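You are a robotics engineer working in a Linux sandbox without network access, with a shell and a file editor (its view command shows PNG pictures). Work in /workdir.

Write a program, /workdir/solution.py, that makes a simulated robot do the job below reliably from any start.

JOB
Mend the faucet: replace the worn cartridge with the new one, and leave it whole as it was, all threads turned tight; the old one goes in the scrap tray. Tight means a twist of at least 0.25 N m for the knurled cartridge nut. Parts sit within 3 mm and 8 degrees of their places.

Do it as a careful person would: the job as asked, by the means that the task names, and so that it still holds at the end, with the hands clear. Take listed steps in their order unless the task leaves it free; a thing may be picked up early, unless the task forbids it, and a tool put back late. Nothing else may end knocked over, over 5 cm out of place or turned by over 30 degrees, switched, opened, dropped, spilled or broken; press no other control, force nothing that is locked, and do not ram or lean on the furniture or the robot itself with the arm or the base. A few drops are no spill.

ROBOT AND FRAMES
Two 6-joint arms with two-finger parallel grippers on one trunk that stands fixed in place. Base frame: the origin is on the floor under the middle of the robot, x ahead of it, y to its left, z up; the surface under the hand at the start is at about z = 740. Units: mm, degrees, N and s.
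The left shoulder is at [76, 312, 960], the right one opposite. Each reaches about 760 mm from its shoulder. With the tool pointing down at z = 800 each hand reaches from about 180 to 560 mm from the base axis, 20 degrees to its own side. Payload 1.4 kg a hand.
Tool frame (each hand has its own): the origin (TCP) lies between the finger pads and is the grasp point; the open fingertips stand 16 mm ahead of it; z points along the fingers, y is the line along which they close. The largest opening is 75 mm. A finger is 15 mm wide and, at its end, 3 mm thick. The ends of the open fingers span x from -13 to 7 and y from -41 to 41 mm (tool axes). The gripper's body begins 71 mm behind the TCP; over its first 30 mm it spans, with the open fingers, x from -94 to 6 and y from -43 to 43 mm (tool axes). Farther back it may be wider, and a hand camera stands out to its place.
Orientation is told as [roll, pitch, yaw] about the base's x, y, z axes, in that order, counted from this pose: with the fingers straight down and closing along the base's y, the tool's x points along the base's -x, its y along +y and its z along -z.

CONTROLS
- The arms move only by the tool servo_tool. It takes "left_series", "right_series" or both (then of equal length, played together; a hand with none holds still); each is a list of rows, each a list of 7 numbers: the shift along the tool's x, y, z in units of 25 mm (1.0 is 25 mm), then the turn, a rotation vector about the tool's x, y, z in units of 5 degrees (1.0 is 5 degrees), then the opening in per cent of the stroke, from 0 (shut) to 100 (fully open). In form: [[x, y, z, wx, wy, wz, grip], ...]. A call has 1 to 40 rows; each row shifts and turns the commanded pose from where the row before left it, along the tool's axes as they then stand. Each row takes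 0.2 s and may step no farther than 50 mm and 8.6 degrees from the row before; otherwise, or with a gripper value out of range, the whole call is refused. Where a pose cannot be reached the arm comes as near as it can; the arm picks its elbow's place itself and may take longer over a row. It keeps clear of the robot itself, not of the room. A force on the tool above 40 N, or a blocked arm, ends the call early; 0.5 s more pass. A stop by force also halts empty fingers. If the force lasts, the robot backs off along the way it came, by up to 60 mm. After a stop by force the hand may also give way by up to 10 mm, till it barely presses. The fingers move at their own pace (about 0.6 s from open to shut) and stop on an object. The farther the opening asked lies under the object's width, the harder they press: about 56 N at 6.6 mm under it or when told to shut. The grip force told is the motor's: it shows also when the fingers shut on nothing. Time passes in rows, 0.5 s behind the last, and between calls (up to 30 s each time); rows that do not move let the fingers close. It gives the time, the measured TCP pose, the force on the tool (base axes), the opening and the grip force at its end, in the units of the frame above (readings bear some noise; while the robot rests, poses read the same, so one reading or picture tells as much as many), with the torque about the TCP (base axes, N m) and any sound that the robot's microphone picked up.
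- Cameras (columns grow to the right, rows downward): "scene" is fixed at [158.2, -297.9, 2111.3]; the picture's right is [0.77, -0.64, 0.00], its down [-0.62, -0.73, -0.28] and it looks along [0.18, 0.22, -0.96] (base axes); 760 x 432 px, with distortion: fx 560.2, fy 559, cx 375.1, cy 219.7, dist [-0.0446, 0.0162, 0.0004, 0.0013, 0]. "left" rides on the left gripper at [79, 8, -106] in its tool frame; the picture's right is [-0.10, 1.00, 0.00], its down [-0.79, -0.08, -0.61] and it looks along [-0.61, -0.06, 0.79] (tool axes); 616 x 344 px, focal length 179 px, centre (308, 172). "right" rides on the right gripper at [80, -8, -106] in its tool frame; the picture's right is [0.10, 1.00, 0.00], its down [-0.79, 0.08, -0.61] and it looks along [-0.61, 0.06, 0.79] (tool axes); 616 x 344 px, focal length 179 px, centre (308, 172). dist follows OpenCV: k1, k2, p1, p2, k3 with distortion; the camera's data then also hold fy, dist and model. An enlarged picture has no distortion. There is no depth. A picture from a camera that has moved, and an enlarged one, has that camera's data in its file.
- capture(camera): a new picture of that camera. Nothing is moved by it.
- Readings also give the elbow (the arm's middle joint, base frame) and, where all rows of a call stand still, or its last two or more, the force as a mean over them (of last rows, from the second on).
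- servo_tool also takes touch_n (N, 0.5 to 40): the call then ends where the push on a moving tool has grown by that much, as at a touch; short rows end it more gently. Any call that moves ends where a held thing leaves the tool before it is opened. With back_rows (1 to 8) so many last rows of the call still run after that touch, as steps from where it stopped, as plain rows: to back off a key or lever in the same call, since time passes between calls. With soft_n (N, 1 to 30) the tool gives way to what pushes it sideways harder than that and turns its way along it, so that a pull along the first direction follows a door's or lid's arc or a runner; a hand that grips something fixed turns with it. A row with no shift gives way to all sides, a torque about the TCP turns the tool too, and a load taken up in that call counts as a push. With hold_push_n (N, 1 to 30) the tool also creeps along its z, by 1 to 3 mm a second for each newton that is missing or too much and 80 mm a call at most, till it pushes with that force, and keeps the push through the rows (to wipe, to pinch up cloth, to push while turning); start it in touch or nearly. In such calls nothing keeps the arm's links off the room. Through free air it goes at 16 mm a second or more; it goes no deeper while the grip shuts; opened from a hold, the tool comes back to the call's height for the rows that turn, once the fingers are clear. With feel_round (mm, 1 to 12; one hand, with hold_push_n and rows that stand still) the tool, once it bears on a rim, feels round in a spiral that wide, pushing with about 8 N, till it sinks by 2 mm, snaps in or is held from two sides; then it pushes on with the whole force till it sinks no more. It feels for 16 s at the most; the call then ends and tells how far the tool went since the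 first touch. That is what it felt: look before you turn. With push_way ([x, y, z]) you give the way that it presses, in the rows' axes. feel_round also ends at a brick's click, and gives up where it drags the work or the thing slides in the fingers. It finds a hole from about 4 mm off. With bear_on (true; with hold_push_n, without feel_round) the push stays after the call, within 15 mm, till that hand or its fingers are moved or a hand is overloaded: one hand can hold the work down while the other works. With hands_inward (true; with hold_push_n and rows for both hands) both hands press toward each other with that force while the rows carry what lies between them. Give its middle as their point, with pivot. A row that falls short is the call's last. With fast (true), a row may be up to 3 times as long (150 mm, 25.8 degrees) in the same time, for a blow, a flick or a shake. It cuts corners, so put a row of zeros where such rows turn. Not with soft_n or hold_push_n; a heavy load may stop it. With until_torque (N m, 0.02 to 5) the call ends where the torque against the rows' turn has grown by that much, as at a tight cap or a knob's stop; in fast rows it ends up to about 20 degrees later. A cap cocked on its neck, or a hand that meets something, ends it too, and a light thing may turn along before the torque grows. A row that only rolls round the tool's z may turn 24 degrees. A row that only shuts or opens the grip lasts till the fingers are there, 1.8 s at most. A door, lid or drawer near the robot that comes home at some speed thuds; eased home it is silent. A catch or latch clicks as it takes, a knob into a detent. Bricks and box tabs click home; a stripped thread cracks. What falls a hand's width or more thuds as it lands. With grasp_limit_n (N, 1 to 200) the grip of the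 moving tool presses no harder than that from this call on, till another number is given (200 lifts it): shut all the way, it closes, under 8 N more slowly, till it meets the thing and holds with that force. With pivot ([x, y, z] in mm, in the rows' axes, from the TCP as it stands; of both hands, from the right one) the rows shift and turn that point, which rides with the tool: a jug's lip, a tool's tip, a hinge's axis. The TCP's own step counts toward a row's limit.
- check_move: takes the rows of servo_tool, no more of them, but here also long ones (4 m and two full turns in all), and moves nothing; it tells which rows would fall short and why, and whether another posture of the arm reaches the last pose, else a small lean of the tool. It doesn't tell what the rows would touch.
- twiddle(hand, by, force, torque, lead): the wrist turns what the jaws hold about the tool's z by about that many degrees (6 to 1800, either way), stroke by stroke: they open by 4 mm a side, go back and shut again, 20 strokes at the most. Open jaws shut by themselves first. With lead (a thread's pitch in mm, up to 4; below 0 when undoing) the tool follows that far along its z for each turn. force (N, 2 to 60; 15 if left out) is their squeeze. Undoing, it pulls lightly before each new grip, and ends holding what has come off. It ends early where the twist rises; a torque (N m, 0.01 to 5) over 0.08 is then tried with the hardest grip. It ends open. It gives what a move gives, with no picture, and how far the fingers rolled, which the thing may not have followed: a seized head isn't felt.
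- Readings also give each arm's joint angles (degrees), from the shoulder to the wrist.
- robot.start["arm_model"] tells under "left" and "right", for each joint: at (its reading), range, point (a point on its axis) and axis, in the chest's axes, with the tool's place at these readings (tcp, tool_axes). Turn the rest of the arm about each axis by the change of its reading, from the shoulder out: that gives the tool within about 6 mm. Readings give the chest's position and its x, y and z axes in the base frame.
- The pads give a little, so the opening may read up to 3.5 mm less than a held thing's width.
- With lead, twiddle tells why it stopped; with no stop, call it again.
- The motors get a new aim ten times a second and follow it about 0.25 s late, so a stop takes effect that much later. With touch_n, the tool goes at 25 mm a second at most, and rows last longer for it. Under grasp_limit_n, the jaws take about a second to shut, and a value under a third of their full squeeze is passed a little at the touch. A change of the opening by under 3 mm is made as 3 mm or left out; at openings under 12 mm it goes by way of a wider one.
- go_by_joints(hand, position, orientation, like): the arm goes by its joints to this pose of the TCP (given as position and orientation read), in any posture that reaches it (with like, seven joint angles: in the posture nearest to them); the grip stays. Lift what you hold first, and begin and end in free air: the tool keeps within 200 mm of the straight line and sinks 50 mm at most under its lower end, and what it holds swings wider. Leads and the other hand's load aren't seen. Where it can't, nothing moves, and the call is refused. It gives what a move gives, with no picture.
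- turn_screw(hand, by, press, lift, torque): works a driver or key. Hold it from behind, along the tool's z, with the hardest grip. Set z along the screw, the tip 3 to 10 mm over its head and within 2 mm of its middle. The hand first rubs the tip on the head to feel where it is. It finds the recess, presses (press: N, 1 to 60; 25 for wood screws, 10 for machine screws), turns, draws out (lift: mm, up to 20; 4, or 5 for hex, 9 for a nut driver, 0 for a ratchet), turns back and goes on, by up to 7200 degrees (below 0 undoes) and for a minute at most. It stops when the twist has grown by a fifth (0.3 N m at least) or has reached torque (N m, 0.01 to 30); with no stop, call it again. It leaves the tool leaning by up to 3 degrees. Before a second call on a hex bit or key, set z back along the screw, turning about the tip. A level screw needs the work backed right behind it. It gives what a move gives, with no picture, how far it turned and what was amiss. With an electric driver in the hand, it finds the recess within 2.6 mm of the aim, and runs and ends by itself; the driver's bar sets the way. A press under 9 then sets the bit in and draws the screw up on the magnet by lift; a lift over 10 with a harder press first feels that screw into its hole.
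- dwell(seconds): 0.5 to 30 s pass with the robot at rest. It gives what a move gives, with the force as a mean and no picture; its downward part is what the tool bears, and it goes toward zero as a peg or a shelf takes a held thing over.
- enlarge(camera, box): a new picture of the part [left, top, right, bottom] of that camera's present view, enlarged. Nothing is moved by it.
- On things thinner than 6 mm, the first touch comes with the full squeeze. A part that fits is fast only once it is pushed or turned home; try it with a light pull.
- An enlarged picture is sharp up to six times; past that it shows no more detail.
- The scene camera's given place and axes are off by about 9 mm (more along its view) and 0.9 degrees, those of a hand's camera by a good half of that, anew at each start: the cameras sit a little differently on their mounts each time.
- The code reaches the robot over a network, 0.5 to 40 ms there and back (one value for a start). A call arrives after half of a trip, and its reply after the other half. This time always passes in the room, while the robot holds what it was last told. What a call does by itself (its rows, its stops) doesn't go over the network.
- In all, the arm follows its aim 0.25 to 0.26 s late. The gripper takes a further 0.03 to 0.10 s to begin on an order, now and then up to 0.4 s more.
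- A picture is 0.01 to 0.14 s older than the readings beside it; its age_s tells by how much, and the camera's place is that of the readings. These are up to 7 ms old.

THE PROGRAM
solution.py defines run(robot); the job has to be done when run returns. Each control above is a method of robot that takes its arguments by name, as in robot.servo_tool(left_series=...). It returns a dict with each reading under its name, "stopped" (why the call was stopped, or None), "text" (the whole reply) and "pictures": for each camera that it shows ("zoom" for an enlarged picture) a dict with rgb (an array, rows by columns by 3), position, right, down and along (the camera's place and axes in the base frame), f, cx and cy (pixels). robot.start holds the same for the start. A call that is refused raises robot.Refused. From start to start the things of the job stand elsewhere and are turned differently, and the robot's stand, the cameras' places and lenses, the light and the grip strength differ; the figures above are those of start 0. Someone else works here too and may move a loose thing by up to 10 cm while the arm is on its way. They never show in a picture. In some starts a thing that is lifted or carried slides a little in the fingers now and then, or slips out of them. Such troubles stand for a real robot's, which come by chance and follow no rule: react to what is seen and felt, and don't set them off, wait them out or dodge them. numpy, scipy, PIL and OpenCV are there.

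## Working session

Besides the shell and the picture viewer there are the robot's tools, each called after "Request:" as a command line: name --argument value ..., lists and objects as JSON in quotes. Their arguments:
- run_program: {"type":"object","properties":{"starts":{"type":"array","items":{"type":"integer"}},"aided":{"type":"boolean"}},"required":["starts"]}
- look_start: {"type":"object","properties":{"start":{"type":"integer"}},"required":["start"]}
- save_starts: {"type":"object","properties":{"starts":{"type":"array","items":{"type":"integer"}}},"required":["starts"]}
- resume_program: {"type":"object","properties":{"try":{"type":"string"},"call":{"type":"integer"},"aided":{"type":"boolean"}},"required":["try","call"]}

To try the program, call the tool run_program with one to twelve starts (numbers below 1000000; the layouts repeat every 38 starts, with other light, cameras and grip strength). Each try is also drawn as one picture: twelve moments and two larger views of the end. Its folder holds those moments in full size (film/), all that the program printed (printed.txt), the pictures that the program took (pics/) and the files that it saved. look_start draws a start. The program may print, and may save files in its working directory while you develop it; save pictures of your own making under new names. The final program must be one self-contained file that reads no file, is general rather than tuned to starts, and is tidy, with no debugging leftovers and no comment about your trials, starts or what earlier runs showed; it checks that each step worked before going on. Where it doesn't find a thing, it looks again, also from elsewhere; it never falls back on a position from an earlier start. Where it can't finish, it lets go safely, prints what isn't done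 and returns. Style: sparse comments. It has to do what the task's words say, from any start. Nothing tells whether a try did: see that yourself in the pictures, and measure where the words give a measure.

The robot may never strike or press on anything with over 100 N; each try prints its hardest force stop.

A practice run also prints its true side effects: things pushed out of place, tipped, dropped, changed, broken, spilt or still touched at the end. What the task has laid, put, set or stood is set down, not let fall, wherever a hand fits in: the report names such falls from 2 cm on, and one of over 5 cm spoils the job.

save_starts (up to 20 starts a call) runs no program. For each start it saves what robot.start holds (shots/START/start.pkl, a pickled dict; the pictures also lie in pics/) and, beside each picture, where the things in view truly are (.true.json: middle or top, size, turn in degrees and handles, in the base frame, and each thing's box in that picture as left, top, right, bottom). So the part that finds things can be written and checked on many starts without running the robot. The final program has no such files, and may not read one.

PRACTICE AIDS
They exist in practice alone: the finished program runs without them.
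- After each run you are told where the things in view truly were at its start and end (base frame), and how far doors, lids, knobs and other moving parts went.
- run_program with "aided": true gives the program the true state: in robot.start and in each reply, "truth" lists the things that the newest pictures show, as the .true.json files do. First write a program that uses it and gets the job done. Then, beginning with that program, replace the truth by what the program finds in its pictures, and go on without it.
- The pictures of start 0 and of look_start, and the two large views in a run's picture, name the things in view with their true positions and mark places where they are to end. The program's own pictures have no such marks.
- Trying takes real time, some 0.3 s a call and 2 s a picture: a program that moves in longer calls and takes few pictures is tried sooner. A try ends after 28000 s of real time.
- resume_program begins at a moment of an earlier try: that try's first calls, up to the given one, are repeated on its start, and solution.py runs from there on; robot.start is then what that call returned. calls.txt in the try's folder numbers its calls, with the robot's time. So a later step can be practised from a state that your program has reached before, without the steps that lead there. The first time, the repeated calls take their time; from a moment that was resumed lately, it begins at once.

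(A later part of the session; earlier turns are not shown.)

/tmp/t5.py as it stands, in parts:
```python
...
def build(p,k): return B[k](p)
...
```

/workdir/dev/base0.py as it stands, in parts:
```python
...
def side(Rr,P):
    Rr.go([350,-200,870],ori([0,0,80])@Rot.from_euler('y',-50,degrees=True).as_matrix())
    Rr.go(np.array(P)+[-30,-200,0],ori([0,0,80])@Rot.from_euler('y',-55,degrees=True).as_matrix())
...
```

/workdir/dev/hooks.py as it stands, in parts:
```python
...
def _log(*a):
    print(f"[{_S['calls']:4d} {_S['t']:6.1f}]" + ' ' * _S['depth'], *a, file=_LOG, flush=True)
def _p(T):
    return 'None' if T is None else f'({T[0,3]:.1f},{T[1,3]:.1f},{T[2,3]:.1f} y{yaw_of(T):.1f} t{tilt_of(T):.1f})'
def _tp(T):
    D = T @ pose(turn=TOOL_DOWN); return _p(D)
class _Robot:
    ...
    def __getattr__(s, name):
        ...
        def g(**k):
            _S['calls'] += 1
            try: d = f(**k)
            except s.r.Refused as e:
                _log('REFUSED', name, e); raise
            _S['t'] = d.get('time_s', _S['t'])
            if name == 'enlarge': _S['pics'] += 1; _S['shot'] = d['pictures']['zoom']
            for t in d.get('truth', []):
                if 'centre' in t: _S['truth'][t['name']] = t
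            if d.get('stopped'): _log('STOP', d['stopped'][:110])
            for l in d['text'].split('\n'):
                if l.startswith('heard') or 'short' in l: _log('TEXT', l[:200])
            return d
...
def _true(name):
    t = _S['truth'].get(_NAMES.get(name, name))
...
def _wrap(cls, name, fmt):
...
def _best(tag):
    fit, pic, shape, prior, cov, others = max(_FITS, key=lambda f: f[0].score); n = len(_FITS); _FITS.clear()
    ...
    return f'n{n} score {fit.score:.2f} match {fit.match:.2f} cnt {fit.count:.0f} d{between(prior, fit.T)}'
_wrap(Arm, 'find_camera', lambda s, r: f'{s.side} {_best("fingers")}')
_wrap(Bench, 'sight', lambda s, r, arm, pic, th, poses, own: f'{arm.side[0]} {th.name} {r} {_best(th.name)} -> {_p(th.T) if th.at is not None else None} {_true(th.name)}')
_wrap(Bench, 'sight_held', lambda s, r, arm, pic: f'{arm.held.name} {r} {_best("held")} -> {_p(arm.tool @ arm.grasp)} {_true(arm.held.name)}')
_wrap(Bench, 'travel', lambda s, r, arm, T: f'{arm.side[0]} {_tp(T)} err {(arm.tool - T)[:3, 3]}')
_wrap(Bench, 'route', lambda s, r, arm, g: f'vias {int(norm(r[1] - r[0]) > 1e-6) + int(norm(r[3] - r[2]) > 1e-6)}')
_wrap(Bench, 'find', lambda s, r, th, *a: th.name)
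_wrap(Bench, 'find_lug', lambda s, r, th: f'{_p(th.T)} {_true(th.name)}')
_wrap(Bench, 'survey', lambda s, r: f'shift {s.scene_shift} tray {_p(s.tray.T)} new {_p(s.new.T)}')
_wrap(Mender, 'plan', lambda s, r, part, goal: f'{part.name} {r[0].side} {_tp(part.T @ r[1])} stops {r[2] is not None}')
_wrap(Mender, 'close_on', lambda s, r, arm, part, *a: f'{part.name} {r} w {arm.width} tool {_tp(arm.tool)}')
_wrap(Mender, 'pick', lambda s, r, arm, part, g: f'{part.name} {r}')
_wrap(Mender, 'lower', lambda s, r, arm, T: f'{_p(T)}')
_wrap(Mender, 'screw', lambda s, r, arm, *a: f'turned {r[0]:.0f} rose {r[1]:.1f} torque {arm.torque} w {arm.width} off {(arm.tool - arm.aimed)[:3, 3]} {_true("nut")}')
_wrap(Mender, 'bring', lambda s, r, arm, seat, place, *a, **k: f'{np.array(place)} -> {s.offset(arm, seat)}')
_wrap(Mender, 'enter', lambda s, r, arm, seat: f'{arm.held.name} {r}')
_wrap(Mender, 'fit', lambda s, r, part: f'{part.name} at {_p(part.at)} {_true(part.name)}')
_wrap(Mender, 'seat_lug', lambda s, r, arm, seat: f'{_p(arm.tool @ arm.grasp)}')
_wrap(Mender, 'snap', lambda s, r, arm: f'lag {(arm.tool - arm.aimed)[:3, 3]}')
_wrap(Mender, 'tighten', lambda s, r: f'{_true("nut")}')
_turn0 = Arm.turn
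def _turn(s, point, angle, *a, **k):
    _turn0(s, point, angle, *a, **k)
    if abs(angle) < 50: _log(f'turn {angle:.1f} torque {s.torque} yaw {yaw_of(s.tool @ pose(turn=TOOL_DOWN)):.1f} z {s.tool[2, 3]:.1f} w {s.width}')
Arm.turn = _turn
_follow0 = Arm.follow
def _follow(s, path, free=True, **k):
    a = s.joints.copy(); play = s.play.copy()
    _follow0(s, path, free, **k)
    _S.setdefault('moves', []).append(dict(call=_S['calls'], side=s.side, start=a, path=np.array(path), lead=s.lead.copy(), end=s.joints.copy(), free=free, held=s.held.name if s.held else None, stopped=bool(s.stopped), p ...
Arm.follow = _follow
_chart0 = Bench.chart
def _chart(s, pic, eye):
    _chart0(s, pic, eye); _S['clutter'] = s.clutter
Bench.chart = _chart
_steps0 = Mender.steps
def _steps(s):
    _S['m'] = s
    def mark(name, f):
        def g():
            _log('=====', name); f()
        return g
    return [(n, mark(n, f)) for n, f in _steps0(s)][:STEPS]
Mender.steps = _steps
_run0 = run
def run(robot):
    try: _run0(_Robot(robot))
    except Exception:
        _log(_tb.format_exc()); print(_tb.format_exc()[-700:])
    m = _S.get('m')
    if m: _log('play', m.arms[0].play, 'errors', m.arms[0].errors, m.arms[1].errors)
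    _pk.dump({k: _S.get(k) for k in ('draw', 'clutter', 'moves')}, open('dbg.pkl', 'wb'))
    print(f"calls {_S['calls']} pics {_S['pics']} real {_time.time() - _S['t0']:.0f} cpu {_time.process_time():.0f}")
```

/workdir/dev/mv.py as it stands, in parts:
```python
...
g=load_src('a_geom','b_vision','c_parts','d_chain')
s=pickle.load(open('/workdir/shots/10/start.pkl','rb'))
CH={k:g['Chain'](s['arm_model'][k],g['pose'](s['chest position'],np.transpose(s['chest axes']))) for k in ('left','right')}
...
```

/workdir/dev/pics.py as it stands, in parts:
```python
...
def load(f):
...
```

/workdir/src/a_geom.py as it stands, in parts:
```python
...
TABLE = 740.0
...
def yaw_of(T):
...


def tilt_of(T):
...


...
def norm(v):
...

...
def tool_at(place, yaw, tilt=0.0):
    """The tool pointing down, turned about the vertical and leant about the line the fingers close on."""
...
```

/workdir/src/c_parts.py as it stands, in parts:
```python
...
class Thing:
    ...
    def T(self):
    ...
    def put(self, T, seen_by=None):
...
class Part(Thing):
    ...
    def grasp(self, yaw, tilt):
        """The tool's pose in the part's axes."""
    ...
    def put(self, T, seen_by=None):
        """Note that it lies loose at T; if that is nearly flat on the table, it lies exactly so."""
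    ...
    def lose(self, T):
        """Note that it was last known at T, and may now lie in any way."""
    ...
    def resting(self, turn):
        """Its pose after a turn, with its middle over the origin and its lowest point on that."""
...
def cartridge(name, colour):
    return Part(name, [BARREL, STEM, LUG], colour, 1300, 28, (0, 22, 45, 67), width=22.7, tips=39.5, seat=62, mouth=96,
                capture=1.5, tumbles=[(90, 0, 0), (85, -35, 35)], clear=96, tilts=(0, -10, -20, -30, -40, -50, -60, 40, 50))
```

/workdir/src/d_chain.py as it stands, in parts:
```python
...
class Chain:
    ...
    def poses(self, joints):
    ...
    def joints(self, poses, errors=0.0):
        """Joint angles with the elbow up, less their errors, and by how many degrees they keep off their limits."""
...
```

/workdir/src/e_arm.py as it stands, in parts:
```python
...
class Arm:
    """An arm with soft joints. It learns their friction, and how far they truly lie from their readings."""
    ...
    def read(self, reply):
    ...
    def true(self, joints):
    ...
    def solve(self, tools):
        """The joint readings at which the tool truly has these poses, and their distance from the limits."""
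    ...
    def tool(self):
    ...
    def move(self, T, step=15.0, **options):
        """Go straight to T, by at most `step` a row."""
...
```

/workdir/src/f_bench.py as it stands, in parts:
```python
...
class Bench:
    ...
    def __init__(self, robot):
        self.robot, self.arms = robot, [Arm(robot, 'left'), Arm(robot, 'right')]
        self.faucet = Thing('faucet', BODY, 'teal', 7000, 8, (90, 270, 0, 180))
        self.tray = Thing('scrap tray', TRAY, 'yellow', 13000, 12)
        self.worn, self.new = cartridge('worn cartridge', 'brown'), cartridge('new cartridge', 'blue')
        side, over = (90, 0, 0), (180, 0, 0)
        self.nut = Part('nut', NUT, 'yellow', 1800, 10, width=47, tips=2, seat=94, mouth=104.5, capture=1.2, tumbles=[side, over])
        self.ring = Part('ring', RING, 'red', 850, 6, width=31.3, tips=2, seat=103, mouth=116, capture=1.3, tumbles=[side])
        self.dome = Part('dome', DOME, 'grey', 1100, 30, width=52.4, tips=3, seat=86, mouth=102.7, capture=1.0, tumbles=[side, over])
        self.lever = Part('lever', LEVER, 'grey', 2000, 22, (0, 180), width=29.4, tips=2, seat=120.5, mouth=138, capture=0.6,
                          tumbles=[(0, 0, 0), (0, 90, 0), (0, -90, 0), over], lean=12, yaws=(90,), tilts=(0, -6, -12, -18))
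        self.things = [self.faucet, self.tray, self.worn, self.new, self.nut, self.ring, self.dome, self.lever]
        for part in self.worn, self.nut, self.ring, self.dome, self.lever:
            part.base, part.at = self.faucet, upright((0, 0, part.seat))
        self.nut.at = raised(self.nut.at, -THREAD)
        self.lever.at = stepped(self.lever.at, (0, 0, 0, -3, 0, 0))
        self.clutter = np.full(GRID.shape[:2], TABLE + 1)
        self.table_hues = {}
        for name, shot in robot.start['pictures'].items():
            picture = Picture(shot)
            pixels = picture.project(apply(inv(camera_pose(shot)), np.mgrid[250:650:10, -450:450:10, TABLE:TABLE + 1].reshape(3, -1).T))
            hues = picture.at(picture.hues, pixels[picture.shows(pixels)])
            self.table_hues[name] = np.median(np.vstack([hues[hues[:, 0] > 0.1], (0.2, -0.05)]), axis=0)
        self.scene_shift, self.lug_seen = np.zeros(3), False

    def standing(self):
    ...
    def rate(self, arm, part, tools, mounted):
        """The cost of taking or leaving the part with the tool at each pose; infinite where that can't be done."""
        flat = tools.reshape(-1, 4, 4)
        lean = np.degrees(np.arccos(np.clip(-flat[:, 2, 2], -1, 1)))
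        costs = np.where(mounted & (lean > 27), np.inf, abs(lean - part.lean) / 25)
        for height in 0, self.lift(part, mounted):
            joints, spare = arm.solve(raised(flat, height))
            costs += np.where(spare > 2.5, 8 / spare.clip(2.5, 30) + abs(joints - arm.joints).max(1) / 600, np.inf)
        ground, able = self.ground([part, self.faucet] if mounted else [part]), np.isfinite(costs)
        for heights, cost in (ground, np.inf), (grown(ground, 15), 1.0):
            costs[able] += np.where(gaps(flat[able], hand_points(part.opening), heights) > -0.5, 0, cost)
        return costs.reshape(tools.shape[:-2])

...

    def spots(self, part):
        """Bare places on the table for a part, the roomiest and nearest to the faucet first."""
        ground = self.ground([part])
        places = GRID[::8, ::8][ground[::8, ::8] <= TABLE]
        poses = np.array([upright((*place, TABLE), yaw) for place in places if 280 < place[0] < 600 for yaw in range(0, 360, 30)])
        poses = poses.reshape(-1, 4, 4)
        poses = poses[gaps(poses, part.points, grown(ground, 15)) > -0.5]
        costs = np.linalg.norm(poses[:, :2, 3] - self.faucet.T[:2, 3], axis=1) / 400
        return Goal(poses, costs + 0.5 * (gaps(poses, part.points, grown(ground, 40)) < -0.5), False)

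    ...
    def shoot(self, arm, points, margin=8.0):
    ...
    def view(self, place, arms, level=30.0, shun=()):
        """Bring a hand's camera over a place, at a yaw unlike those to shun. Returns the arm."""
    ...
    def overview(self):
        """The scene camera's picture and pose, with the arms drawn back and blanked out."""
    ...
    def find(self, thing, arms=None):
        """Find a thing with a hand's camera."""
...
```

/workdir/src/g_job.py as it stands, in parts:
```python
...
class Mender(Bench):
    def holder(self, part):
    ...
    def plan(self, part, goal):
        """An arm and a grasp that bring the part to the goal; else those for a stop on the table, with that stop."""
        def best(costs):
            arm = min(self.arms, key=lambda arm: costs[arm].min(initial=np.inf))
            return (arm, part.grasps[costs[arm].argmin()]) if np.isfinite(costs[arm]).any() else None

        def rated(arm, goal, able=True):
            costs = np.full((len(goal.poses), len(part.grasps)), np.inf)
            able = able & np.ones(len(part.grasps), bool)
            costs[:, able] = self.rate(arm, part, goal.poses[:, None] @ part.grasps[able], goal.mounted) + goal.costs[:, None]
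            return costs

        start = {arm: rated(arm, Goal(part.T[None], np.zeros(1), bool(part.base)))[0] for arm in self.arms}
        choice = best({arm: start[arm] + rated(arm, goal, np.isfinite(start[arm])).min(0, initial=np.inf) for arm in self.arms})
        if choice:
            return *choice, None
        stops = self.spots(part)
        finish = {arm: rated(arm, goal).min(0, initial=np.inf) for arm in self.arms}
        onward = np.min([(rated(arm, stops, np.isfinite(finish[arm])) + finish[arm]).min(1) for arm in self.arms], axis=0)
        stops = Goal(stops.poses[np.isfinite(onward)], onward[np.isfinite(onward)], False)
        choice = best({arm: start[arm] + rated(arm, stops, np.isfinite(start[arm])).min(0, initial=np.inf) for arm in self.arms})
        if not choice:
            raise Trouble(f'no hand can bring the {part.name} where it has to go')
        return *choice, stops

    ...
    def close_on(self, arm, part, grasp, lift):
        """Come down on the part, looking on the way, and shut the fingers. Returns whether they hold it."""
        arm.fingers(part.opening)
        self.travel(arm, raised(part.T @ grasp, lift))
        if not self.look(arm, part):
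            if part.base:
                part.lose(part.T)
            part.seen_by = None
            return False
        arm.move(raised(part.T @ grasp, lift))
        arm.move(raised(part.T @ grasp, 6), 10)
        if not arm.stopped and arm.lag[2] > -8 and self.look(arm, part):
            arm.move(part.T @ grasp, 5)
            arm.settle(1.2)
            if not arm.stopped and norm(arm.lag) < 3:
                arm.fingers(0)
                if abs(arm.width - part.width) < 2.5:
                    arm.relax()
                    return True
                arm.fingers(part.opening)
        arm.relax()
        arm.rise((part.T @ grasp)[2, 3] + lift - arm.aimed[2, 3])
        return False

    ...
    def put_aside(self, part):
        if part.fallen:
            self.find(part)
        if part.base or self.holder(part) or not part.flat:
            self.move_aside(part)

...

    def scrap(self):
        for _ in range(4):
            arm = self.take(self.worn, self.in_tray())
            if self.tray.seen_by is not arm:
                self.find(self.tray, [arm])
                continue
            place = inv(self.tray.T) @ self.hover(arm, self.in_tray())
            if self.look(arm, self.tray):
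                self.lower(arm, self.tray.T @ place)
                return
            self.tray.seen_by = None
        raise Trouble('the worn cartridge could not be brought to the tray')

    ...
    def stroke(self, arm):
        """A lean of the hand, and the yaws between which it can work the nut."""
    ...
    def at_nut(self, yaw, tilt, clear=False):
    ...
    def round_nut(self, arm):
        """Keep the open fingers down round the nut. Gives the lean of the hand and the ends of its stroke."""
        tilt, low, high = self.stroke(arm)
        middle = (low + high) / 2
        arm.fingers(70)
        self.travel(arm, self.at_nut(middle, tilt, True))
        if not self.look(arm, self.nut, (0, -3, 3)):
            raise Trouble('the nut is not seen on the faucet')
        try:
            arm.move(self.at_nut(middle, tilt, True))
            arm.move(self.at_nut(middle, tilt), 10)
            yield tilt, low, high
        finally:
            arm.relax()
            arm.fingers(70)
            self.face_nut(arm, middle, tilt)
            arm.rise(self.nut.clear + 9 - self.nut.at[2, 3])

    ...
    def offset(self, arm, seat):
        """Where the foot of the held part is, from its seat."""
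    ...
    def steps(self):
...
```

```bash
cd /workdir && python3 - <<'E'
p='src/g_job.py'; s=open(p).read()
def rep(a,b):
    global s
    assert s.count(a)==1,(s.count(a),a)
    s=s.replace(a,b)
rep("""                    part.lose(part.T)
                return
""","""                    part.lose(part.T)
                    self.find(part)
                return
""")
rep("""        try:
            arm.move(self.at_nut(middle, tilt, True))
""","""        arm.move(self.at_nut(middle, tilt, True))
        try:
""")
open(p,'w').write(s)
p='dev/hooks.py'; s=open(p).read()
i=s.index("_wrap(Arm, 'find_camera'"); j=s.index("_chart0 = ")
s=s[:i]+'''_wrap(Arm, 'find_camera', lambda s, r: f'{s.side} {_best("fingers")}')
_wrap(Bench, 'sight', lambda s, r, arm, pic, th, *a: f'{arm.side[0]} {th.name} {r} {_best(th.name)} -> {_p(th.T) if th.at is not None else None} {_true(th.name)}')
_wrap(Bench, 'sight_held', lambda s, r, arm, pic: f'{arm.held.name} {r} {_best("held")} -> {_p(arm.tool @ arm.grasp)} {_true(arm.held.name)}')
_wrap(Bench, 'travel', lambda s, r, arm, T: f'{arm.side[0]} {_tp(T)} err {(arm.tool - T)[:3, 3]}')
_wrap(Bench, 'find', lambda s, r, th, *a: f'{th.name} flat {th.flat} base {th.base is not None}')
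_wrap(Bench, 'find_lug', lambda s, r, th: f'{r} {_p(th.T)} {_true(th.name)}')
_wrap(Bench, 'survey', lambda s, r: f'shift {s.scene_shift} tray {_p(s.tray.T)} new {_p(s.new.T)}')
_wrap(Mender, 'plan', lambda s, r, part, goal: f'{part.name} {r[0].side} {_tp(part.T @ r[1])} stops {r[2] is not None}')
_wrap(Mender, 'close_on', lambda s, r, arm, part, *a: f'{part.name} {r} w {arm.width} tool {_tp(arm.tool)}')
_wrap(Mender, 'pick', lambda s, r, arm, part, g: f'{part.name} {r}')
_wrap(Mender, 'lower', lambda s, r, arm, T: f'{_p(T)}')
_wrap(Mender, 'stroke', lambda s, r, arm: f'{r}')
_wrap(Mender, 'screw', lambda s, r, arm, *a: f'{a} twist {r[0]:.2f} rose {r[1]:.1f} w {arm.width} {_S.pop("tw", "")} {_true("nut")}')
_wrap(Mender, 'bring', lambda s, r, arm, seat, place, *a, **k: f'{np.array(place)} {a} -> {s.offset(arm, seat)}')
_wrap(Mender, 'enter', lambda s, r, arm, seat: f'{arm.held.name} {r}')
_wrap(Mender, 'fit', lambda s, r, part: f'{part.name} at {_p(part.at)} {_true(part.name)} stem {yaw_of(s.new.at):.1f} {_true(s.new.name)}')
_wrap(Mender, 'tighten', lambda s, r: f'{_true("nut")}')
_wrap(Arm, 'press', lambda s, r, f: f'{f} z {s.tool[2, 3]:.1f} F {_S["force"][s.side]} w {s.width}')
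_turn0 = Arm.turn
def _turn(s, *a, **k):
    _turn0(s, *a, **k)
    if s.grip == 0: _S['tw'] = _S.get('tw', '') + f'{s.twist:.2f} '.lstrip('0')
Arm.turn = _turn
_ramp0 = Arm.ramp
def _ramp(s, c, step=25.0):
    _ramp0(s, c, step)
    if step == 6: _log(f'pull lag {s.true(s.command)[0][2, 3] - s.tool[2, 3]:.0f} z {s.tool[2, 3]:.1f} F {_S["force"][s.side]}')
Arm.ramp = _ramp
_settle0 = Arm.settle
def _settle(s, w):
    a, n = norm(s.lag), _S['calls']; _settle0(s, w); _S.setdefault('settle', []).append((_S['calls'], w, a, norm(s.lag), _S['calls'] - n))
Arm.settle = _settle
_follow0 = Arm.follow
def _follow(s, path, free=True):
    a = s.joints.copy(); play = s.play.copy()
    _follow0(s, path, free)
    _S.setdefault('moves', []).append(dict(call=_S['calls'], side=s.side, start=a, path=np.array(path), lead=s.lead.copy(), end=s.joints.copy(), free=free, held=s.held.name if s.held else None, stopped=bool(s.stopped), play=play, grip=s.grip))
Arm.follow = _follow
'''+s[j:]
s=s.replace("            if name == 'enlarge':","            for a in 'left', 'right': _S.setdefault('force', {})[a] = d.get(a + '_wrist_force')\n            if name == 'enlarge':")
s=s.replace("('draw', 'clutter', 'moves')","('draw', 'clutter', 'moves', 'settle', 'views')")
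s=s.replace("""    return [(n, mark(n, f)) for n, f in _steps0(s)][:STEPS]
""","""    steps = [(n, mark(n, f)) for n, f in _steps0(s)]
    if 'views' in MODE:
        def views():
            V = _S.setdefault('views', [])
            things = {t.name: t.T for t in s.standing()}
            pic, eye = s.overview(); V.append(('scene', _S['calls'], eye, pic.covered, pic.table_hue, things))
            for part in s.dome, s.lever:
                place = part.T[:2, 3] + (30, -40); arm = s.view(place, s.arms)
                pic = s.shoot(arm, np.array([(*place, TABLE)]), 170); V.append((part.name, _S['calls'], arm.eye, pic.covered, pic.table_hue, things))
        steps.insert(6, ('views', mark('views', views)))
    return steps[:STEPS]
""")
open(p,'w').write(s)
E
cat > dev/build.sh <<'E'
#!/bin/sh
# build.sh [dev [STEPS [MODE]]]
cd /workdir
cat src/a_geom.py src/b_vision.py src/c_parts.py src/d_chain.py src/e_arm.py src/f_bench.py src/g_job.py > solution.py
if [ "$1" = dev ]; then echo "STEPS = ${2:-99}; MODE = '$3'" >> solution.py; cat dev/hooks.py >> solution.py; fi
python3 -m py_compile solution.py && wc -l solution.py
E
sh dev/build.sh dev 99 views && cat > /tmp/smoke.py <<'E'
import pickle,os,numpy as np
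os.chdir('/tmp')
g={}; exec(open('/workdir/solution.py').read(),g)
class R: 
    start=pickle.load(open('/workdir/shots/10/start.pkl','rb')); Refused=KeyError
m=g['Mender'](R); up=g['upright']
import time
for xy in (525,130),(525,330),(425,330),(475,130),(425,180):
    m.faucet.put(up((*xy,740),0)); m.tray.put(up((500,-250,740),0)); m.new.put(up((520,-60,740),30))
    print(xy, m.stroke(m.arms[0]))
    for p in m.lever,m.dome,m.ring,m.nut,m.worn:
        t=time.time(); a,gr,st=m.plan(p,m.spots(p)); print('  ',p.name,a.side,g['_tp'](p.T@gr),st is not None,round(time.time()-t,1),end='')
    print()
for yaw in range(0,360,45):
    m.new.put(up((520,20,740),yaw)@m.new.resting((90,0,0)))
    try: t=time.time(); a,gr,st=m.plan(m.new,m.spots(m.new)); print(yaw,m.new.flat,a.side,g['_tp'](m.new.T@gr),st is not None,round(time.time()-t,1))
    except Exception as e: print(yaw,e)
E
python3 /tmp/smoke.py
```

```text
1713 solution.py
(525, 130) (-15, np.float64(-83.0), np.float64(43.0))Traceback (most recent call last):
  File "/tmp/smoke.py", line 12, in <module>
    t=time.time(); a,gr,st=m.plan(p,m.spots(p)); print('  ',p.name,a.side,g['_tp'](p.T@gr),st is not None,round(time.time()-t,1),end='')
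                           ~~~~~~^^^^^^^^^^^^^^
  File "<string>", line 1630, in g
  File "<string>", line 1197, in plan
Trouble: no hand can bring the lever where it has to go
```

```bash
cd /workdir && python3 - <<'E'
p='src/f_bench.py'; s=open(p).read()
def rep(a,b):
    global s
    assert s.count(a)==1,(s.count(a),a)
    s=s.replace(a,b)
rep("""        lean = np.degrees(np.arccos(np.clip(-flat[:, 2, 2], -1, 1)))
        costs = np.where(mounted & (lean > 27), np.inf, abs(lean - part.lean) / 25)
""","""        lean = np.degrees(np.arccos(np.clip(flat[:, 2, :3] @ tool_at((0, 0, 0), 0, part.lean)[2, :3], -1, 1)))
        costs = np.where(mounted & (lean > 28), np.inf, lean / 25)
""")
rep("lean=12, yaws=(90,), tilts=(0, -6, -12, -18))","lean=-12, yaws=(90,), tilts=(12, 6, 0, -6, -12, -18))")
open(p,'w').write(s)
E
sh dev/build.sh dev 99 views && python3 /tmp/smoke.py
```

```text
1713 solution.py
(525, 130) (-15, np.float64(-83.0), np.float64(43.0))Traceback (most recent call last):
  File "/tmp/smoke.py", line 12, in <module>
    t=time.time(); a,gr,st=m.plan(p,m.spots(p)); print('  ',p.name,a.side,g['_tp'](p.T@gr),st is not None,round(time.time()-t,1),end='')
                           ~~~~~~^^^^^^^^^^^^^^
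  File "<string>", line 1630, in g
  File "<string>", line 1197, in plan
Trouble: no hand can bring the lever where it has to go
```

```bash
cd /workdir && cat > /tmp/s2.py <<'E'
exec(open('/tmp/smoke.py').read().split('import time')[0])
m.faucet.put(up((525,130,740),0)); a=m.arms[0]; p=m.lever
for yaw in 90,-90:
  for t in (12,6,0,-6,-12,-18,-24):
    T=p.T@p.grasp(yaw,t); q,s=a.solve([T,g['raised'](T,26.5)]); print(yaw,t,g['_tp'](T),s,q[1])
E
python3 /tmp/s2.py; grep -h "plan lever" runs/030_start{0,4,10,13,14}/log.txt
```

```text
90 12 (525.0,129.7,879.6 y90.0 t15.0) [13.7  11.04] [ 10.32  48.25  57.03  71.97  75.25 100.68]
90 6 (525.0,128.8,879.2 y90.0 t9.0) [11.69  8.89] [ 12.33  49.69  52.69  75.69  81.21 102.49]
90 0 (525.0,127.9,878.6 y90.0 t3.0) [9.46 6.56] [ 14.39  51.87  47.42  79.97  87.09 104.42]
90 -6 (525.0,127.2,879.3 y90.0 t3.0) [6.85 2.48] [ 16.48  55.1   40.24  85.52  92.88 106.51]
90 -12 (525.0,126.4,879.8 y90.0 t9.0) [ 3.52 -5.  ] [ 18.55  60.32  29.57  93.    98.53 108.78]
90 -18 (525.0,125.7,880.1 y90.0 t15.0) [ -4.43 -15.28] [ 20.6   68.33  13.78 103.28 104.02 111.27]
90 -24 (525.0,125.0,880.3 y90.0 t21.0) [-15.   -17.72] [ 22.58  68.89  13.78 105.72 109.32 114.02]
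-90 12 (525.0,132.3,879.5 y-90.0 t9.0) [-10.   -11.58] [ 27.02  70.76  13.78  99.58  98.01 -62.68]
-90 6 (525.0,133.1,879.0 y-90.0 t3.0) [-10. -10.] [ 25.26  69.73  13.78  97.78  92.71 -64.7 ]
-90 0 (525.0,133.9,878.3 y-90.0 t3.0) [  1.08 -10.  ] [ 23.4   68.91  13.78  96.12  87.24 -66.56]
-90 -6 (525.0,134.8,878.9 y-90.0 t9.0) [3.79 0.76] [ 21.44  61.    28.48  87.21  81.62 -68.31]
-90 -12 (525.0,135.6,879.3 y-90.0 t15.0) [6.36 3.31] [ 19.41  55.59  38.55  80.78  75.87 -69.96]
-90 -18 (525.0,136.3,879.6 y-90.0 t21.0) [8.77 5.74] [ 17.33  52.    45.41  76.07  69.99 -71.51]
-90 -24 (525.0,137.0,879.6 y-90.0 t27.0) [11.03  8.05] [ 15.24  49.38  50.85  72.14  64.02 -73.  ]
[  10    8.6] plan lever left (515.1,117.9,878.6 y89.2 t3.0) stops False
[  10    9.2] plan lever left (523.6,122.6,879.1 y88.0 t8.0) stops False
[  10    9.2] plan lever left (525.7,125.6,879.1 y88.5 t8.0) stops False
[  10    8.4] plan lever left (470.1,120.6,878.6 y87.4 t3.0) stops False
[  10    9.1] plan lever left (518.5,173.1,878.6 y88.7 t3.0) stops False
```

```bash
cd /workdir && sed -i "s/^import time/m.clutter[:]=740\nimport time/" /tmp/smoke.py && python3 /tmp/smoke.py
```

```text
(525, 130) (-15, np.float64(-83.0), np.float64(43.0))
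   lever left (525.0,128.8,879.2 y90.0 t9.0) False 0.2   dome left (525.0,127.0,845.0 y90.0 t0.0) False 0.7   ring left (525.0,127.0,861.0 y90.0 t0.0) False 0.7   nut left (525.0,127.0,846.0 y90.0 t0.0) False 0.8   worn cartridge left (525.0,127.0,857.5 y90.0 t0.0) False 0.5
(525, 330) (-5, np.float64(-58.0), np.float64(68.0))
   lever left (525.0,326.4,879.8 y90.0 t9.0) False 0.3   dome left (525.8,327.1,845.0 y105.0 t0.0) False 1.8   ring left (525.8,327.1,861.0 y105.0 t0.0) False 1.8   nut left (525.8,327.1,846.0 y105.0 t0.0) False 1.8   worn cartridge left (525.8,327.1,857.5 y105.0 t0.0) False 1.1
(425, 330) (0, np.float64(-60.5), np.float64(65.5))
   lever left (425.0,326.4,879.8 y90.0 t9.0) False 0.3   dome left (423.5,327.4,845.0 y60.0 t0.0) False 1.9   ring left (423.5,327.4,861.0 y60.0 t0.0) False 1.7   nut left (423.5,327.4,846.0 y60.0 t0.0) False 1.6   worn cartridge left (423.5,327.4,857.5 y60.0 t0.0) False 1.3
(475, 130) (0, np.float64(-85.5), np.float64(40.5))
   lever left (475.0,127.2,879.3 y90.0 t3.0) False 0.3   dome left (474.2,127.1,845.0 y75.0 t0.0) False 2.0   ring left (474.2,127.1,861.0 y75.0 t0.0) False 2.1   nut left (474.2,127.1,846.0 y75.0 t0.0) False 1.9   worn cartridge left (474.2,127.1,857.5 y75.0 t0.0) False 1.2
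(425, 180) (0, np.float64(-80.5), np.float64(45.5))
   lever left (425.0,176.4,879.8 y90.0 t9.0) False 0.2   dome left (422.9,177.9,845.0 y45.0 t0.0) False 1.8   ring left (422.9,177.9,861.0 y45.0 t0.0) False 1.9   nut left (422.9,177.9,846.0 y45.0 t0.0) False 2.0   worn cartridge left (422.9,177.9,857.5 y45.0 t0.0) False 1.2
0 True right (519.8,1.6,760.3 y90.0 t50.0) False 0.3
45 no hand can bring the new cartridge where it has to go
90 no hand can bring the new cartridge where it has to go
135 no hand can bring the new cartridge where it has to go
180 True left (520.2,37.3,761.7 y-90.0 t40.0) False 0.2
225 True left (507.9,32.4,761.7 y-45.0 t40.0) False 0.2
270 True left (502.7,20.2,761.7 y-0.0 t40.0) False 0.2
315 True right (507.6,7.9,761.7 y45.0 t40.0) False 0.2
```

```bash
cd /workdir && python3 - <<'E'
def edit(p,*pairs):
    s=open(p).read()
    for a,b in zip(pairs[::2],pairs[1::2]):
        assert s.count(a)==1,(s.count(a),a)
        s=s.replace(a,b)
    open(p,'w').write(s)
edit('src/f_bench.py','''    def spots(self, part):
        """Bare places on the table for a part, the roomiest and nearest to the faucet first."""
''','''    def spots(self, part, lie=np.eye(4)):
        """Bare places on the table for a part, the roomiest and nearest to the faucet first."""
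''',"poses = poses.reshape(-1, 4, 4)\n","poses = poses.reshape(-1, 4, 4) @ lie\n")
edit('src/g_job.py','''        stops = self.spots(part)
        finish''','''        stops = self.spots(part, part.resting(part.T[:3, :3]) if part.flat and not part.base else np.eye(4))
        finish''')
edit('src/c_parts.py',"tilts=(0, -10, -20, -30, -40, -50, -60, 40, 50))","tilts=(0, -10, -20, -30, -40, -50, -60, -90, -110, 40, 50, 90, 110))")
E
cat > dev/ed.py <<'E'
def edit(p,*pairs):
    p='/workdir/'+p; s=open(p).read()
    for a,b in zip(pairs[::2],pairs[1::2]):
        assert s.count(a)==1,(s.count(a),a)
        s=s.replace(a,b)
    open(p,'w').write(s)
def span(p,a,b,new):
    p='/workdir/'+p; s=open(p).read(); i=s.index(a); j=s.index(b,i) if b else len(s)
    open(p,'w').write(s[:i]+new+s[j:])
E
sh dev/build.sh dev 99 views && python3 /tmp/smoke.py | tail -8
```

```text
1713 solution.py
0 True right (519.8,1.6,760.3 y90.0 t50.0) False 0.4
45 True right (524.5,12.3,765.2 y135.0 t15.0) True 20.8
90 True left (522.8,21.5,763.7 y2.7 t24.8) True 16.8
135 True left (524.8,27.4,765.2 y-135.0 t15.0) True 21.0
180 True left (520.2,37.3,761.7 y-90.0 t40.0) False 0.3
225 True left (507.9,32.4,761.7 y-45.0 t40.0) False 0.2
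270 True left (502.7,20.2,761.7 y-0.0 t40.0) False 0.2
315 True right (507.6,7.9,761.7 y45.0 t40.0) False 0.3
```

```bash
cd /workdir && python3 - <<'E'
import sys; sys.path.insert(0,'dev'); from ed import *
edit('src/g_job.py',"if part.base or self.holder(part) or not part.flat:","if part.base or self.holder(part) or not part.flat or tilt_of(part.T) > 45:",
"""    def scrap(self):
""","""    def scrap(self):
        if self.worn.fallen:
            self.put_aside(self.worn)
""")
E
sh dev/build.sh dev 99 views
```

```text
1715 solution.py
```

Request:
run_program --starts '[0,1,3,4,10,13,14,18,5,6,8,11]' --aided true

```text
start 0: the program ran to its end; ended at 1806 s after 1122 calls; force stops 0; side effects: none; picture: runs/032_start0/film.png
truly, at the start (base frame, mm): new cartridge middle [510.0, -74.0, 778.0], turned -29.0 degrees; heat limit ring middle [525.0, 130.0, 848.0], turned -180.0 degrees; faucet lever middle [525.0, 166.0, 872.0], turned -180.0 degrees; faucet dome middle [525.0, 130.0, 842.0], turned -180.0 degrees; scrap tray top [484.0, -247.0, 744.0], turned 50.0 degrees; cup cover middle [340.0, -60.0, 749.0], turned -86.0 degrees; bleach cup middle [280.0, 140.0, 756.0], turned -82.0 degrees; scrap tray middle [484.0, -247.0, 751.0], turned 50.0 degrees
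truly, at the end (base frame, mm): new cartridge middle [525.0, 131.0, 840.0], turned 179.0 degrees; heat limit ring middle [525.0, 130.0, 848.0], turned 179.0 degrees; faucet lever middle [525.0, 166.0, 872.0], turned 179.0 degrees; faucet dome middle [525.0, 130.0, 842.0], turned 179.0 degrees; worn cartridge middle [486.0, -250.0, 782.0], turned 111.0 degrees; scrap tray top [484.0, -247.0, 744.0], turned 50.0 degrees; scrap tray middle [484.0, -247.0, 751.0], turned 50.0 degrees; bleach cup middle [280.0, 140.0, 756.0], turned -82.0 degrees
put the dome on: the dome does not snap on
put the dome on: the dome does not snap on
put the dome on: the dome does not snap on
put the dome on: the dome does not snap on
put the dome on: the dome does not snap on
The faucet is mended.
calls 1122 pics 135 real 1541 cpu 105

start 1: the program ran to its end; ended at 1133 s after 700 calls; force stops 0; side effects: none; picture: runs/032_start1/film.png
truly, at the start (base frame, mm): new cartridge middle [460.0, 452.0, 778.0], turned 113.0 degrees; heat limit ring middle [425.0, 330.0, 848.0], turned -180.0 degrees; faucet lever middle [425.0, 366.0, 872.0], turned -180.0 degrees; faucet dome middle [425.0, 330.0, 842.0], turned -180.0 degrees; scrap tray top [407.0, 151.0, 744.0], turned 171.0 degrees; bleach cup middle [180.0, 340.0, 756.0], turned -82.0 degrees; cup cover middle [240.0, 140.0, 749.0], turned -86.0 degrees; scrap tray middle [407.0, 151.0, 751.0], turned 171.0 degrees
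truly, at the end (base frame, mm): new cartridge middle [425.0, 331.0, 840.0], turned 177.0 degrees; heat limit ring middle [425.0, 330.0, 848.0], turned -179.0 degrees; faucet lever middle [426.0, 365.0, 873.0], turned 178.0 degrees; knurled cartridge nut middle [425.0, 330.0, 835.0], turned -21.0 degrees; faucet dome middle [425.0, 330.0, 842.0], turned -180.0 degrees; worn cartridge middle [404.0, 149.0, 782.0], turned 142.0 degrees; scrap tray top [407.0, 151.0, 744.0], turned 171.0 degrees; bleach cup middle [180.0, 340.0, 756.0], turned -82.0 degrees; cup cover middle [240.0, 140.0, 749.0], turned -86.0 degrees; scrap tray middle [407.0, 151.0, 751.0], turned 171.0 degrees
put the nut on: the nut slipped out of the fingers
The faucet is mended.
calls 700 pics 89 real 1094 cpu 69

start 3: the program ran to its end; ended at 1026 s after 616 calls; force stops 0; side effects: none; picture: runs/032_start3/film.png
truly, at the start (base frame, mm): new cartridge middle [650.0, 248.0, 778.0], turned -97.0 degrees; heat limit ring middle [475.0, 180.0, 848.0], turned -180.0 degrees; faucet lever middle [475.0, 216.0, 872.0], turned -180.0 degrees; faucet dome middle [475.0, 180.0, 842.0], turned -180.0 degrees; scrap tray top [511.0, -119.0, 744.0], turned -82.0 degrees; cup cover middle [290.0, -10.0, 749.0], turned -86.0 degrees; bleach cup middle [230.0, 190.0, 756.0], turned -82.0 degrees; scrap tray middle [511.0, -119.0, 751.0], turned -82.0 degrees
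truly, at the end (base frame, mm): new cartridge middle [475.0, 181.0, 840.0], turned -179.0 degrees; heat limit ring middle [475.0, 180.0, 848.0], turned 179.0 degrees; faucet lever middle [436.0, 65.0, 752.0], turned 122.0 degrees; knurled cartridge nut middle [475.0, 180.0, 835.0], turned 148.0 degrees; faucet dome middle [422.0, 267.0, 756.0], turned 152.0 degrees; worn cartridge middle [513.0, -117.0, 782.0], turned 98.0 degrees; scrap tray top [511.0, -119.0, 744.0], turned -82.0 degrees; bleach cup middle [230.0, 190.0, 756.0], turned -82.0 degrees
put the ring on: the ring does not sit right
put the dome on: no hand can bring the dome where it has to go
put the dome on: no hand can bring the dome where it has to go
put the dome on: no hand can bring the dome where it has to go
put the dome on: no hand can bring the dome where it has to go
put the dome on: no hand can bring the dome where it has to go
put the dome on: no hand can bring the dome where it has to go
Not done: put the dome on; put the lever on
calls 616 pics 86 real 935 cpu 64

start 4: the program ran to its end; ended at 1462 s after 845 calls; force stops 0; side effects: none; picture: runs/032_start4/film.png
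truly, at the start (base frame, mm): new cartridge middle [530.0, -61.0, 778.0], turned -86.0 degrees; heat limit ring middle [525.0, 130.0, 848.0], turned -180.0 degrees; faucet lever middle [525.0, 166.0, 872.0], turned -180.0 degrees; faucet dome middle [525.0, 130.0, 842.0], turned -180.0 degrees; scrap tray top [476.0, -176.0, 744.0], turned -2.0 degrees; bleach cup middle [280.0, 140.0, 756.0], turned -82.0 degrees; cup cover middle [340.0, -60.0, 749.0], turned -86.0 degrees; scrap tray middle [476.0, -176.0, 751.0], turned -2.0 degrees
truly, at the end (base frame, mm): new cartridge middle [525.0, 132.0, 840.0], turned 178.0 degrees; heat limit ring middle [525.0, 130.0, 848.0], turned 179.0 degrees; faucet lever middle [526.0, 166.0, 872.0], turned 178.0 degrees; faucet dome middle [525.0, 130.0, 842.0], turned 180.0 degrees; worn cartridge middle [476.0, -183.0, 782.0], turned 56.0 degrees; scrap tray top [476.0, -176.0, 744.0], turned -2.0 degrees; bleach cup middle [280.0, 140.0, 756.0], turned -82.0 degrees; scrap tray middle [476.0, -176.0, 751.0], turned -2.0 degrees
take the nut off: the nut does not come loose
The faucet is mended.
calls 845 pics 92 real 1260 cpu 73

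start 10: the program ran to its end; ended at 1035 s after 621 calls; force stops 0; side effects: none; picture: runs/032_start10/film.png
truly, at the start (base frame, mm): new cartridge middle [481.0, 35.0, 778.0], turned 153.0 degrees; heat limit ring middle [525.0, 130.0, 848.0], turned -180.0 degrees; faucet lever middle [525.0, 166.0, 872.0], turned -180.0 degrees; faucet dome middle [525.0, 130.0, 842.0], turned -180.0 degrees; scrap tray top [525.0, -300.0, 744.0], turned -90.0 degrees; bleach cup middle [280.0, 140.0, 756.0], turned -82.0 degrees; cup cover middle [340.0, -60.0, 749.0], turned -86.0 degrees; scrap tray middle [525.0, -300.0, 751.0], turned -90.0 degrees
truly, at the end (base frame, mm): heat limit ring middle [526.0, 130.0, 848.0], turned -179.0 degrees; faucet lever middle [526.0, 166.0, 872.0], turned 179.0 degrees; faucet dome middle [525.0, 130.0, 842.0], turned -179.0 degrees; worn cartridge middle [524.0, -304.0, 782.0], turned 119.0 degrees; scrap tray top [525.0, -300.0, 744.0], turned -90.0 degrees; bleach cup middle [280.0, 140.0, 756.0], turned -82.0 degrees; scrap tray middle [525.0, -300.0, 751.0], turned -90.0 degrees
The faucet is mended.
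calls 621 pics 75 real 965 cpu 57

start 13: the program ran to its end; ended at 1162 s after 695 calls; force stops 0; side effects: none; picture: runs/032_start13/film.png
truly, at the start (base frame, mm): new cartridge middle [331.0, -205.0, 778.0], turned -30.0 degrees; faucet lever middle [475.0, 166.0, 872.0], turned -180.0 degrees; faucet dome middle [475.0, 130.0, 842.0], turned -180.0 degrees; scrap tray top [475.0, -300.0, 744.0], turned -90.0 degrees; cup cover middle [290.0, -60.0, 749.0], turned -86.0 degrees; bleach cup middle [230.0, 140.0, 756.0], turned -82.0 degrees; scrap tray middle [475.0, -300.0, 751.0], turned -90.0 degrees
truly, at the end (base frame, mm): new cartridge middle [475.0, 131.0, 840.0], turned -178.0 degrees; heat limit ring middle [476.0, 130.0, 848.0], turned 174.0 degrees; faucet lever middle [474.0, 166.0, 873.0], turned -177.0 degrees; knurled cartridge nut middle [475.0, 130.0, 835.0], turned 75.0 degrees; faucet dome middle [475.0, 130.0, 842.0], turned -179.0 degrees; worn cartridge middle [477.0, -304.0, 782.0], turned 91.0 degrees; scrap tray top [475.0, -300.0, 744.0], turned -90.0 degrees; scrap tray middle [475.0, -300.0, 751.0], turned -90.0 degrees; bleach cup middle [230.0, 140.0, 756.0], turned -82.0 degrees
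take the nut off: the nut slipped out of the fingers
put the ring on: the ring does not sit right
The faucet is mended.
calls 695 pics 100 real 1083 cpu 74

start 14: the program ran to its end; ended at 1136 s after 683 calls; force stops 0; side effects: none; picture: runs/032_start14/film.png
truly, at the start (base frame, mm): new cartridge middle [645.0, 97.0, 778.0], turned 21.0 degrees; heat limit ring middle [525.0, 180.0, 848.0], turned -180.0 degrees; faucet lever middle [525.0, 216.0, 872.0], turned -180.0 degrees; faucet dome middle [525.0, 180.0, 842.0], turned -180.0 degrees; scrap tray top [525.0, -250.0, 744.0], turned -90.0 degrees; bleach cup middle [280.0, 190.0, 756.0], turned -82.0 degrees; cup cover middle [340.0, -10.0, 749.0], turned -86.0 degrees; scrap tray middle [525.0, -250.0, 751.0], turned -90.0 degrees
truly, at the end (base frame, mm): new cartridge middle [525.0, 182.0, 840.0], turned 178.0 degrees; heat limit ring middle [525.0, 181.0, 848.0], turned 180.0 degrees; faucet lever middle [526.0, 216.0, 873.0], turned 179.0 degrees; knurled cartridge nut middle [525.0, 180.0, 835.0], turned -89.0 degrees; faucet dome middle [525.0, 180.0, 842.0], turned 179.0 degrees; worn cartridge middle [522.0, -257.0, 782.0], turned -151.0 degrees; scrap tray top [525.0, -250.0, 744.0], turned -90.0 degrees; bleach cup middle [280.0, 190.0, 756.0], turned -82.0 degrees; scrap tray middle [525.0, -250.0, 751.0], turned -90.0 degrees
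The faucet is mended.
calls 683 pics 80 real 1021 cpu 55

start 18: the program ran to its end; ended at 1479 s after 946 calls; force stops 0; side effects: none; picture: runs/032_start18/film.png
truly, at the start (base frame, mm): new cartridge middle [590.0, 150.0, 778.0], turned -5.0 degrees; faucet lever middle [475.0, 366.0, 872.0], turned -180.0 degrees; faucet dome middle [475.0, 330.0, 842.0], turned -180.0 degrees; scrap tray top [413.0, 216.0, 744.0], turned -22.0 degrees; bleach cup middle [230.0, 340.0, 756.0], turned -82.0 degrees; scrap tray middle [413.0, 216.0, 751.0], turned -22.0 degrees; cup cover middle [290.0, 140.0, 749.0], turned -86.0 degrees
truly, at the end (base frame, mm): new cartridge middle [475.0, 331.0, 840.0], turned -179.0 degrees; heat limit ring middle [475.0, 330.0, 848.0], turned 179.0 degrees; faucet lever middle [475.0, 366.0, 873.0], turned -180.0 degrees; knurled cartridge nut middle [475.0, 330.0, 835.0], turned 154.0 degrees; faucet dome middle [475.0, 330.0, 842.0], turned 177.0 degrees; worn cartridge middle [410.0, 218.0, 782.0], turned -173.0 degrees; scrap tray top [413.0, 216.0, 744.0], turned -22.0 degrees; bleach cup middle [230.0, 340.0, 756.0], turned -82.0 degrees; scrap tray middle [413.0, 216.0, 751.0], turned -22.0 degrees; cup cover middle [290.0, 140.0, 749.0], turned -86.0 degrees
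put the lever on: the lever does not go in
The faucet is mended.
calls 946 pics 107 real 1418 cpu 78

start 5: the program ran to its end; ended at 994 s after 610 calls; force stops 0; side effects: none; picture: runs/032_start5/film.png
truly, at the start (base frame, mm): new cartridge middle [315.0, 111.0, 778.0], turned 149.0 degrees; heat limit ring middle [425.0, 230.0, 848.0], turned -180.0 degrees; faucet lever middle [425.0, 266.0, 872.0], turned -180.0 degrees; faucet dome middle [425.0, 230.0, 842.0], turned -180.0 degrees; scrap tray top [453.0, -28.0, 744.0], turned -166.0 degrees; bleach cup middle [180.0, 240.0, 756.0], turned -82.0 degrees; scrap tray middle [453.0, -28.0, 751.0], turned -166.0 degrees; cup cover middle [240.0, 40.0, 749.0], turned -86.0 degrees
truly, at the end (base frame, mm): new cartridge middle [425.0, 232.0, 840.0], turned 178.0 degrees; heat limit ring middle [425.0, 230.0, 848.0], turned -179.0 degrees; faucet lever middle [425.0, 266.0, 873.0], turned 179.0 degrees; knurled cartridge nut middle [425.0, 230.0, 835.0], turned -150.0 degrees; faucet dome middle [425.0, 230.0, 842.0], turned 178.0 degrees; worn cartridge middle [446.0, -22.0, 782.0], turned 166.0 degrees; scrap tray top [453.0, -28.0, 744.0], turned -166.0 degrees; bleach cup middle [180.0, 240.0, 756.0], turned -82.0 degrees
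The faucet is mended.
calls 610 pics 80 real 979 cpu 51

start 6: the program ran to its end; ended at 1081 s after 657 calls; force stops 0; side effects: none; picture: runs/032_start6/film.png
truly, at the start (base frame, mm): new cartridge middle [540.0, -92.0, 778.0], turned -47.0 degrees; heat limit ring middle [425.0, 230.0, 848.0], turned -180.0 degrees; faucet lever middle [425.0, 266.0, 872.0], turned -180.0 degrees; faucet dome middle [425.0, 230.0, 842.0], turned -180.0 degrees; scrap tray top [478.0, 67.0, 744.0], turned 72.0 degrees; bleach cup middle [180.0, 240.0, 756.0], turned -82.0 degrees; cup cover middle [240.0, 40.0, 749.0], turned -86.0 degrees; scrap tray middle [478.0, 67.0, 751.0], turned 72.0 degrees
truly, at the end (base frame, mm): new cartridge middle [425.0, 232.0, 840.0], turned 178.0 degrees; heat limit ring middle [425.0, 231.0, 848.0], turned 179.0 degrees; faucet lever middle [426.0, 266.0, 872.0], turned 178.0 degrees; knurled cartridge nut middle [425.0, 230.0, 835.0], turned -136.0 degrees; faucet dome middle [425.0, 230.0, 842.0], turned 179.0 degrees; worn cartridge middle [473.0, 67.0, 782.0], turned -140.0 degrees; scrap tray top [478.0, 67.0, 744.0], turned 71.0 degrees; bleach cup middle [180.0, 240.0, 756.0], turned -82.0 degrees
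The faucet is mended.
calls 657 pics 82 real 1050 cpu 57

start 8: the program ran to its end; ended at 405 s after 237 calls; force stops 0; side effects: none; picture: runs/032_start8/film.png
truly, at the start (base frame, mm): new cartridge middle [566.0, 22.0, 778.0], turned 76.0 degrees; heat limit ring middle [475.0, 180.0, 848.0], turned -180.0 degrees; faucet lever middle [475.0, 216.0, 872.0], turned -180.0 degrees; faucet dome middle [475.0, 180.0, 842.0], turned -180.0 degrees; scrap tray top [423.0, -181.0, 744.0], turned 138.0 degrees; scrap tray middle [423.0, -181.0, 751.0], turned 138.0 degrees; cup cover middle [290.0, -10.0, 749.0], turned -86.0 degrees; bleach cup middle [230.0, 190.0, 756.0], turned -82.0 degrees; leaflet middle [750.0, -49.0, 873.0], turned -100.0 degrees
truly, at the end (base frame, mm): new cartridge middle [566.0, 22.0, 778.0], turned 76.0 degrees; heat limit ring middle [324.0, 239.0, 745.0], turned 128.0 degrees; faucet lever middle [429.0, 56.0, 752.0], turned 127.0 degrees; knurled cartridge nut middle [473.0, 406.0, 747.0], turned -120.0 degrees; faucet dome middle [405.0, 326.0, 756.0], turned 158.0 degrees; worn cartridge middle [350.0, -34.0, 778.0], turned 157.0 degrees; scrap tray top [423.0, -181.0, 744.0], turned 138.0 degrees; cup cover middle [290.0, -10.0, 749.0], turned -86.0 degrees; scrap tray middle [423.0, -181.0, 751.0], turned 138.0 degrees; bleach cup middle [230.0, 190.0, 756.0], turned -82.0 degrees; leaflet middle [750.0, -49.0, 873.0], turned -100.0 degrees
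put the worn cartridge in the scrap tray: the arm cannot reach that far
put the worn cartridge in the scrap tray: the arm cannot reach that far
put the worn cartridge in the scrap tray: the arm cannot reach that far
put the worn cartridge in the scrap tray: the arm cannot reach that far
put the worn cartridge in the scrap tray: the arm cannot reach that far
put the worn cartridge in the scrap tray: the arm cannot reach that far
stand back: the arm cannot reach that far
stand back: the arm cannot reach that far
stand back: the arm cannot reach that far
stand back: the arm cannot reach that far
stand back: the arm cannot reach that far
stand back: the arm cannot reach that far
Not done: put the worn cartridge in the scrap tray; views; put the new cartridge on; put the nut on; tighten the nut; put the ring on; put the dome on; put the lever on; take the hands clear
calls 237 pics 32 real 403 cpu 32

start 11: the program ran to its end; ended at 1274 s after 781 calls; force stops 0; side effects: none; picture: runs/032_start11/film.png
truly, at the start (base frame, mm): new cartridge middle [518.0, -75.0, 778.0], turned -143.0 degrees; heat limit ring middle [525.0, 230.0, 848.0], turned -180.0 degrees; faucet lever middle [525.0, 266.0, 872.0], turned -180.0 degrees; faucet dome middle [525.0, 230.0, 842.0], turned -180.0 degrees; scrap tray top [493.0, 70.0, 744.0], turned -94.0 degrees; bleach cup middle [280.0, 240.0, 756.0], turned -82.0 degrees; cup cover middle [340.0, 40.0, 749.0], turned -86.0 degrees; scrap tray middle [493.0, 70.0, 751.0], turned -94.0 degrees; leaflet middle [772.0, -79.0, 873.0], turned -92.0 degrees
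truly, at the end (base frame, mm): new cartridge middle [525.0, 231.0, 840.0], turned 180.0 degrees; heat limit ring middle [525.0, 230.0, 848.0], turned -179.0 degrees; faucet lever middle [526.0, 266.0, 873.0], turned 179.0 degrees; knurled cartridge nut middle [525.0, 230.0, 835.0], turned -99.0 degrees; faucet dome middle [525.0, 230.0, 842.0], turned -178.0 degrees; worn cartridge middle [492.0, 65.0, 782.0], turned -5.0 degrees; scrap tray top [493.0, 70.0, 744.0], turned -94.0 degrees; bleach cup middle [280.0, 240.0, 756.0], turned -82.0 degrees
put the dome on: the dome does not snap on
The faucet is mended.
calls 781 pics 90 real 1173 cpu 65
```

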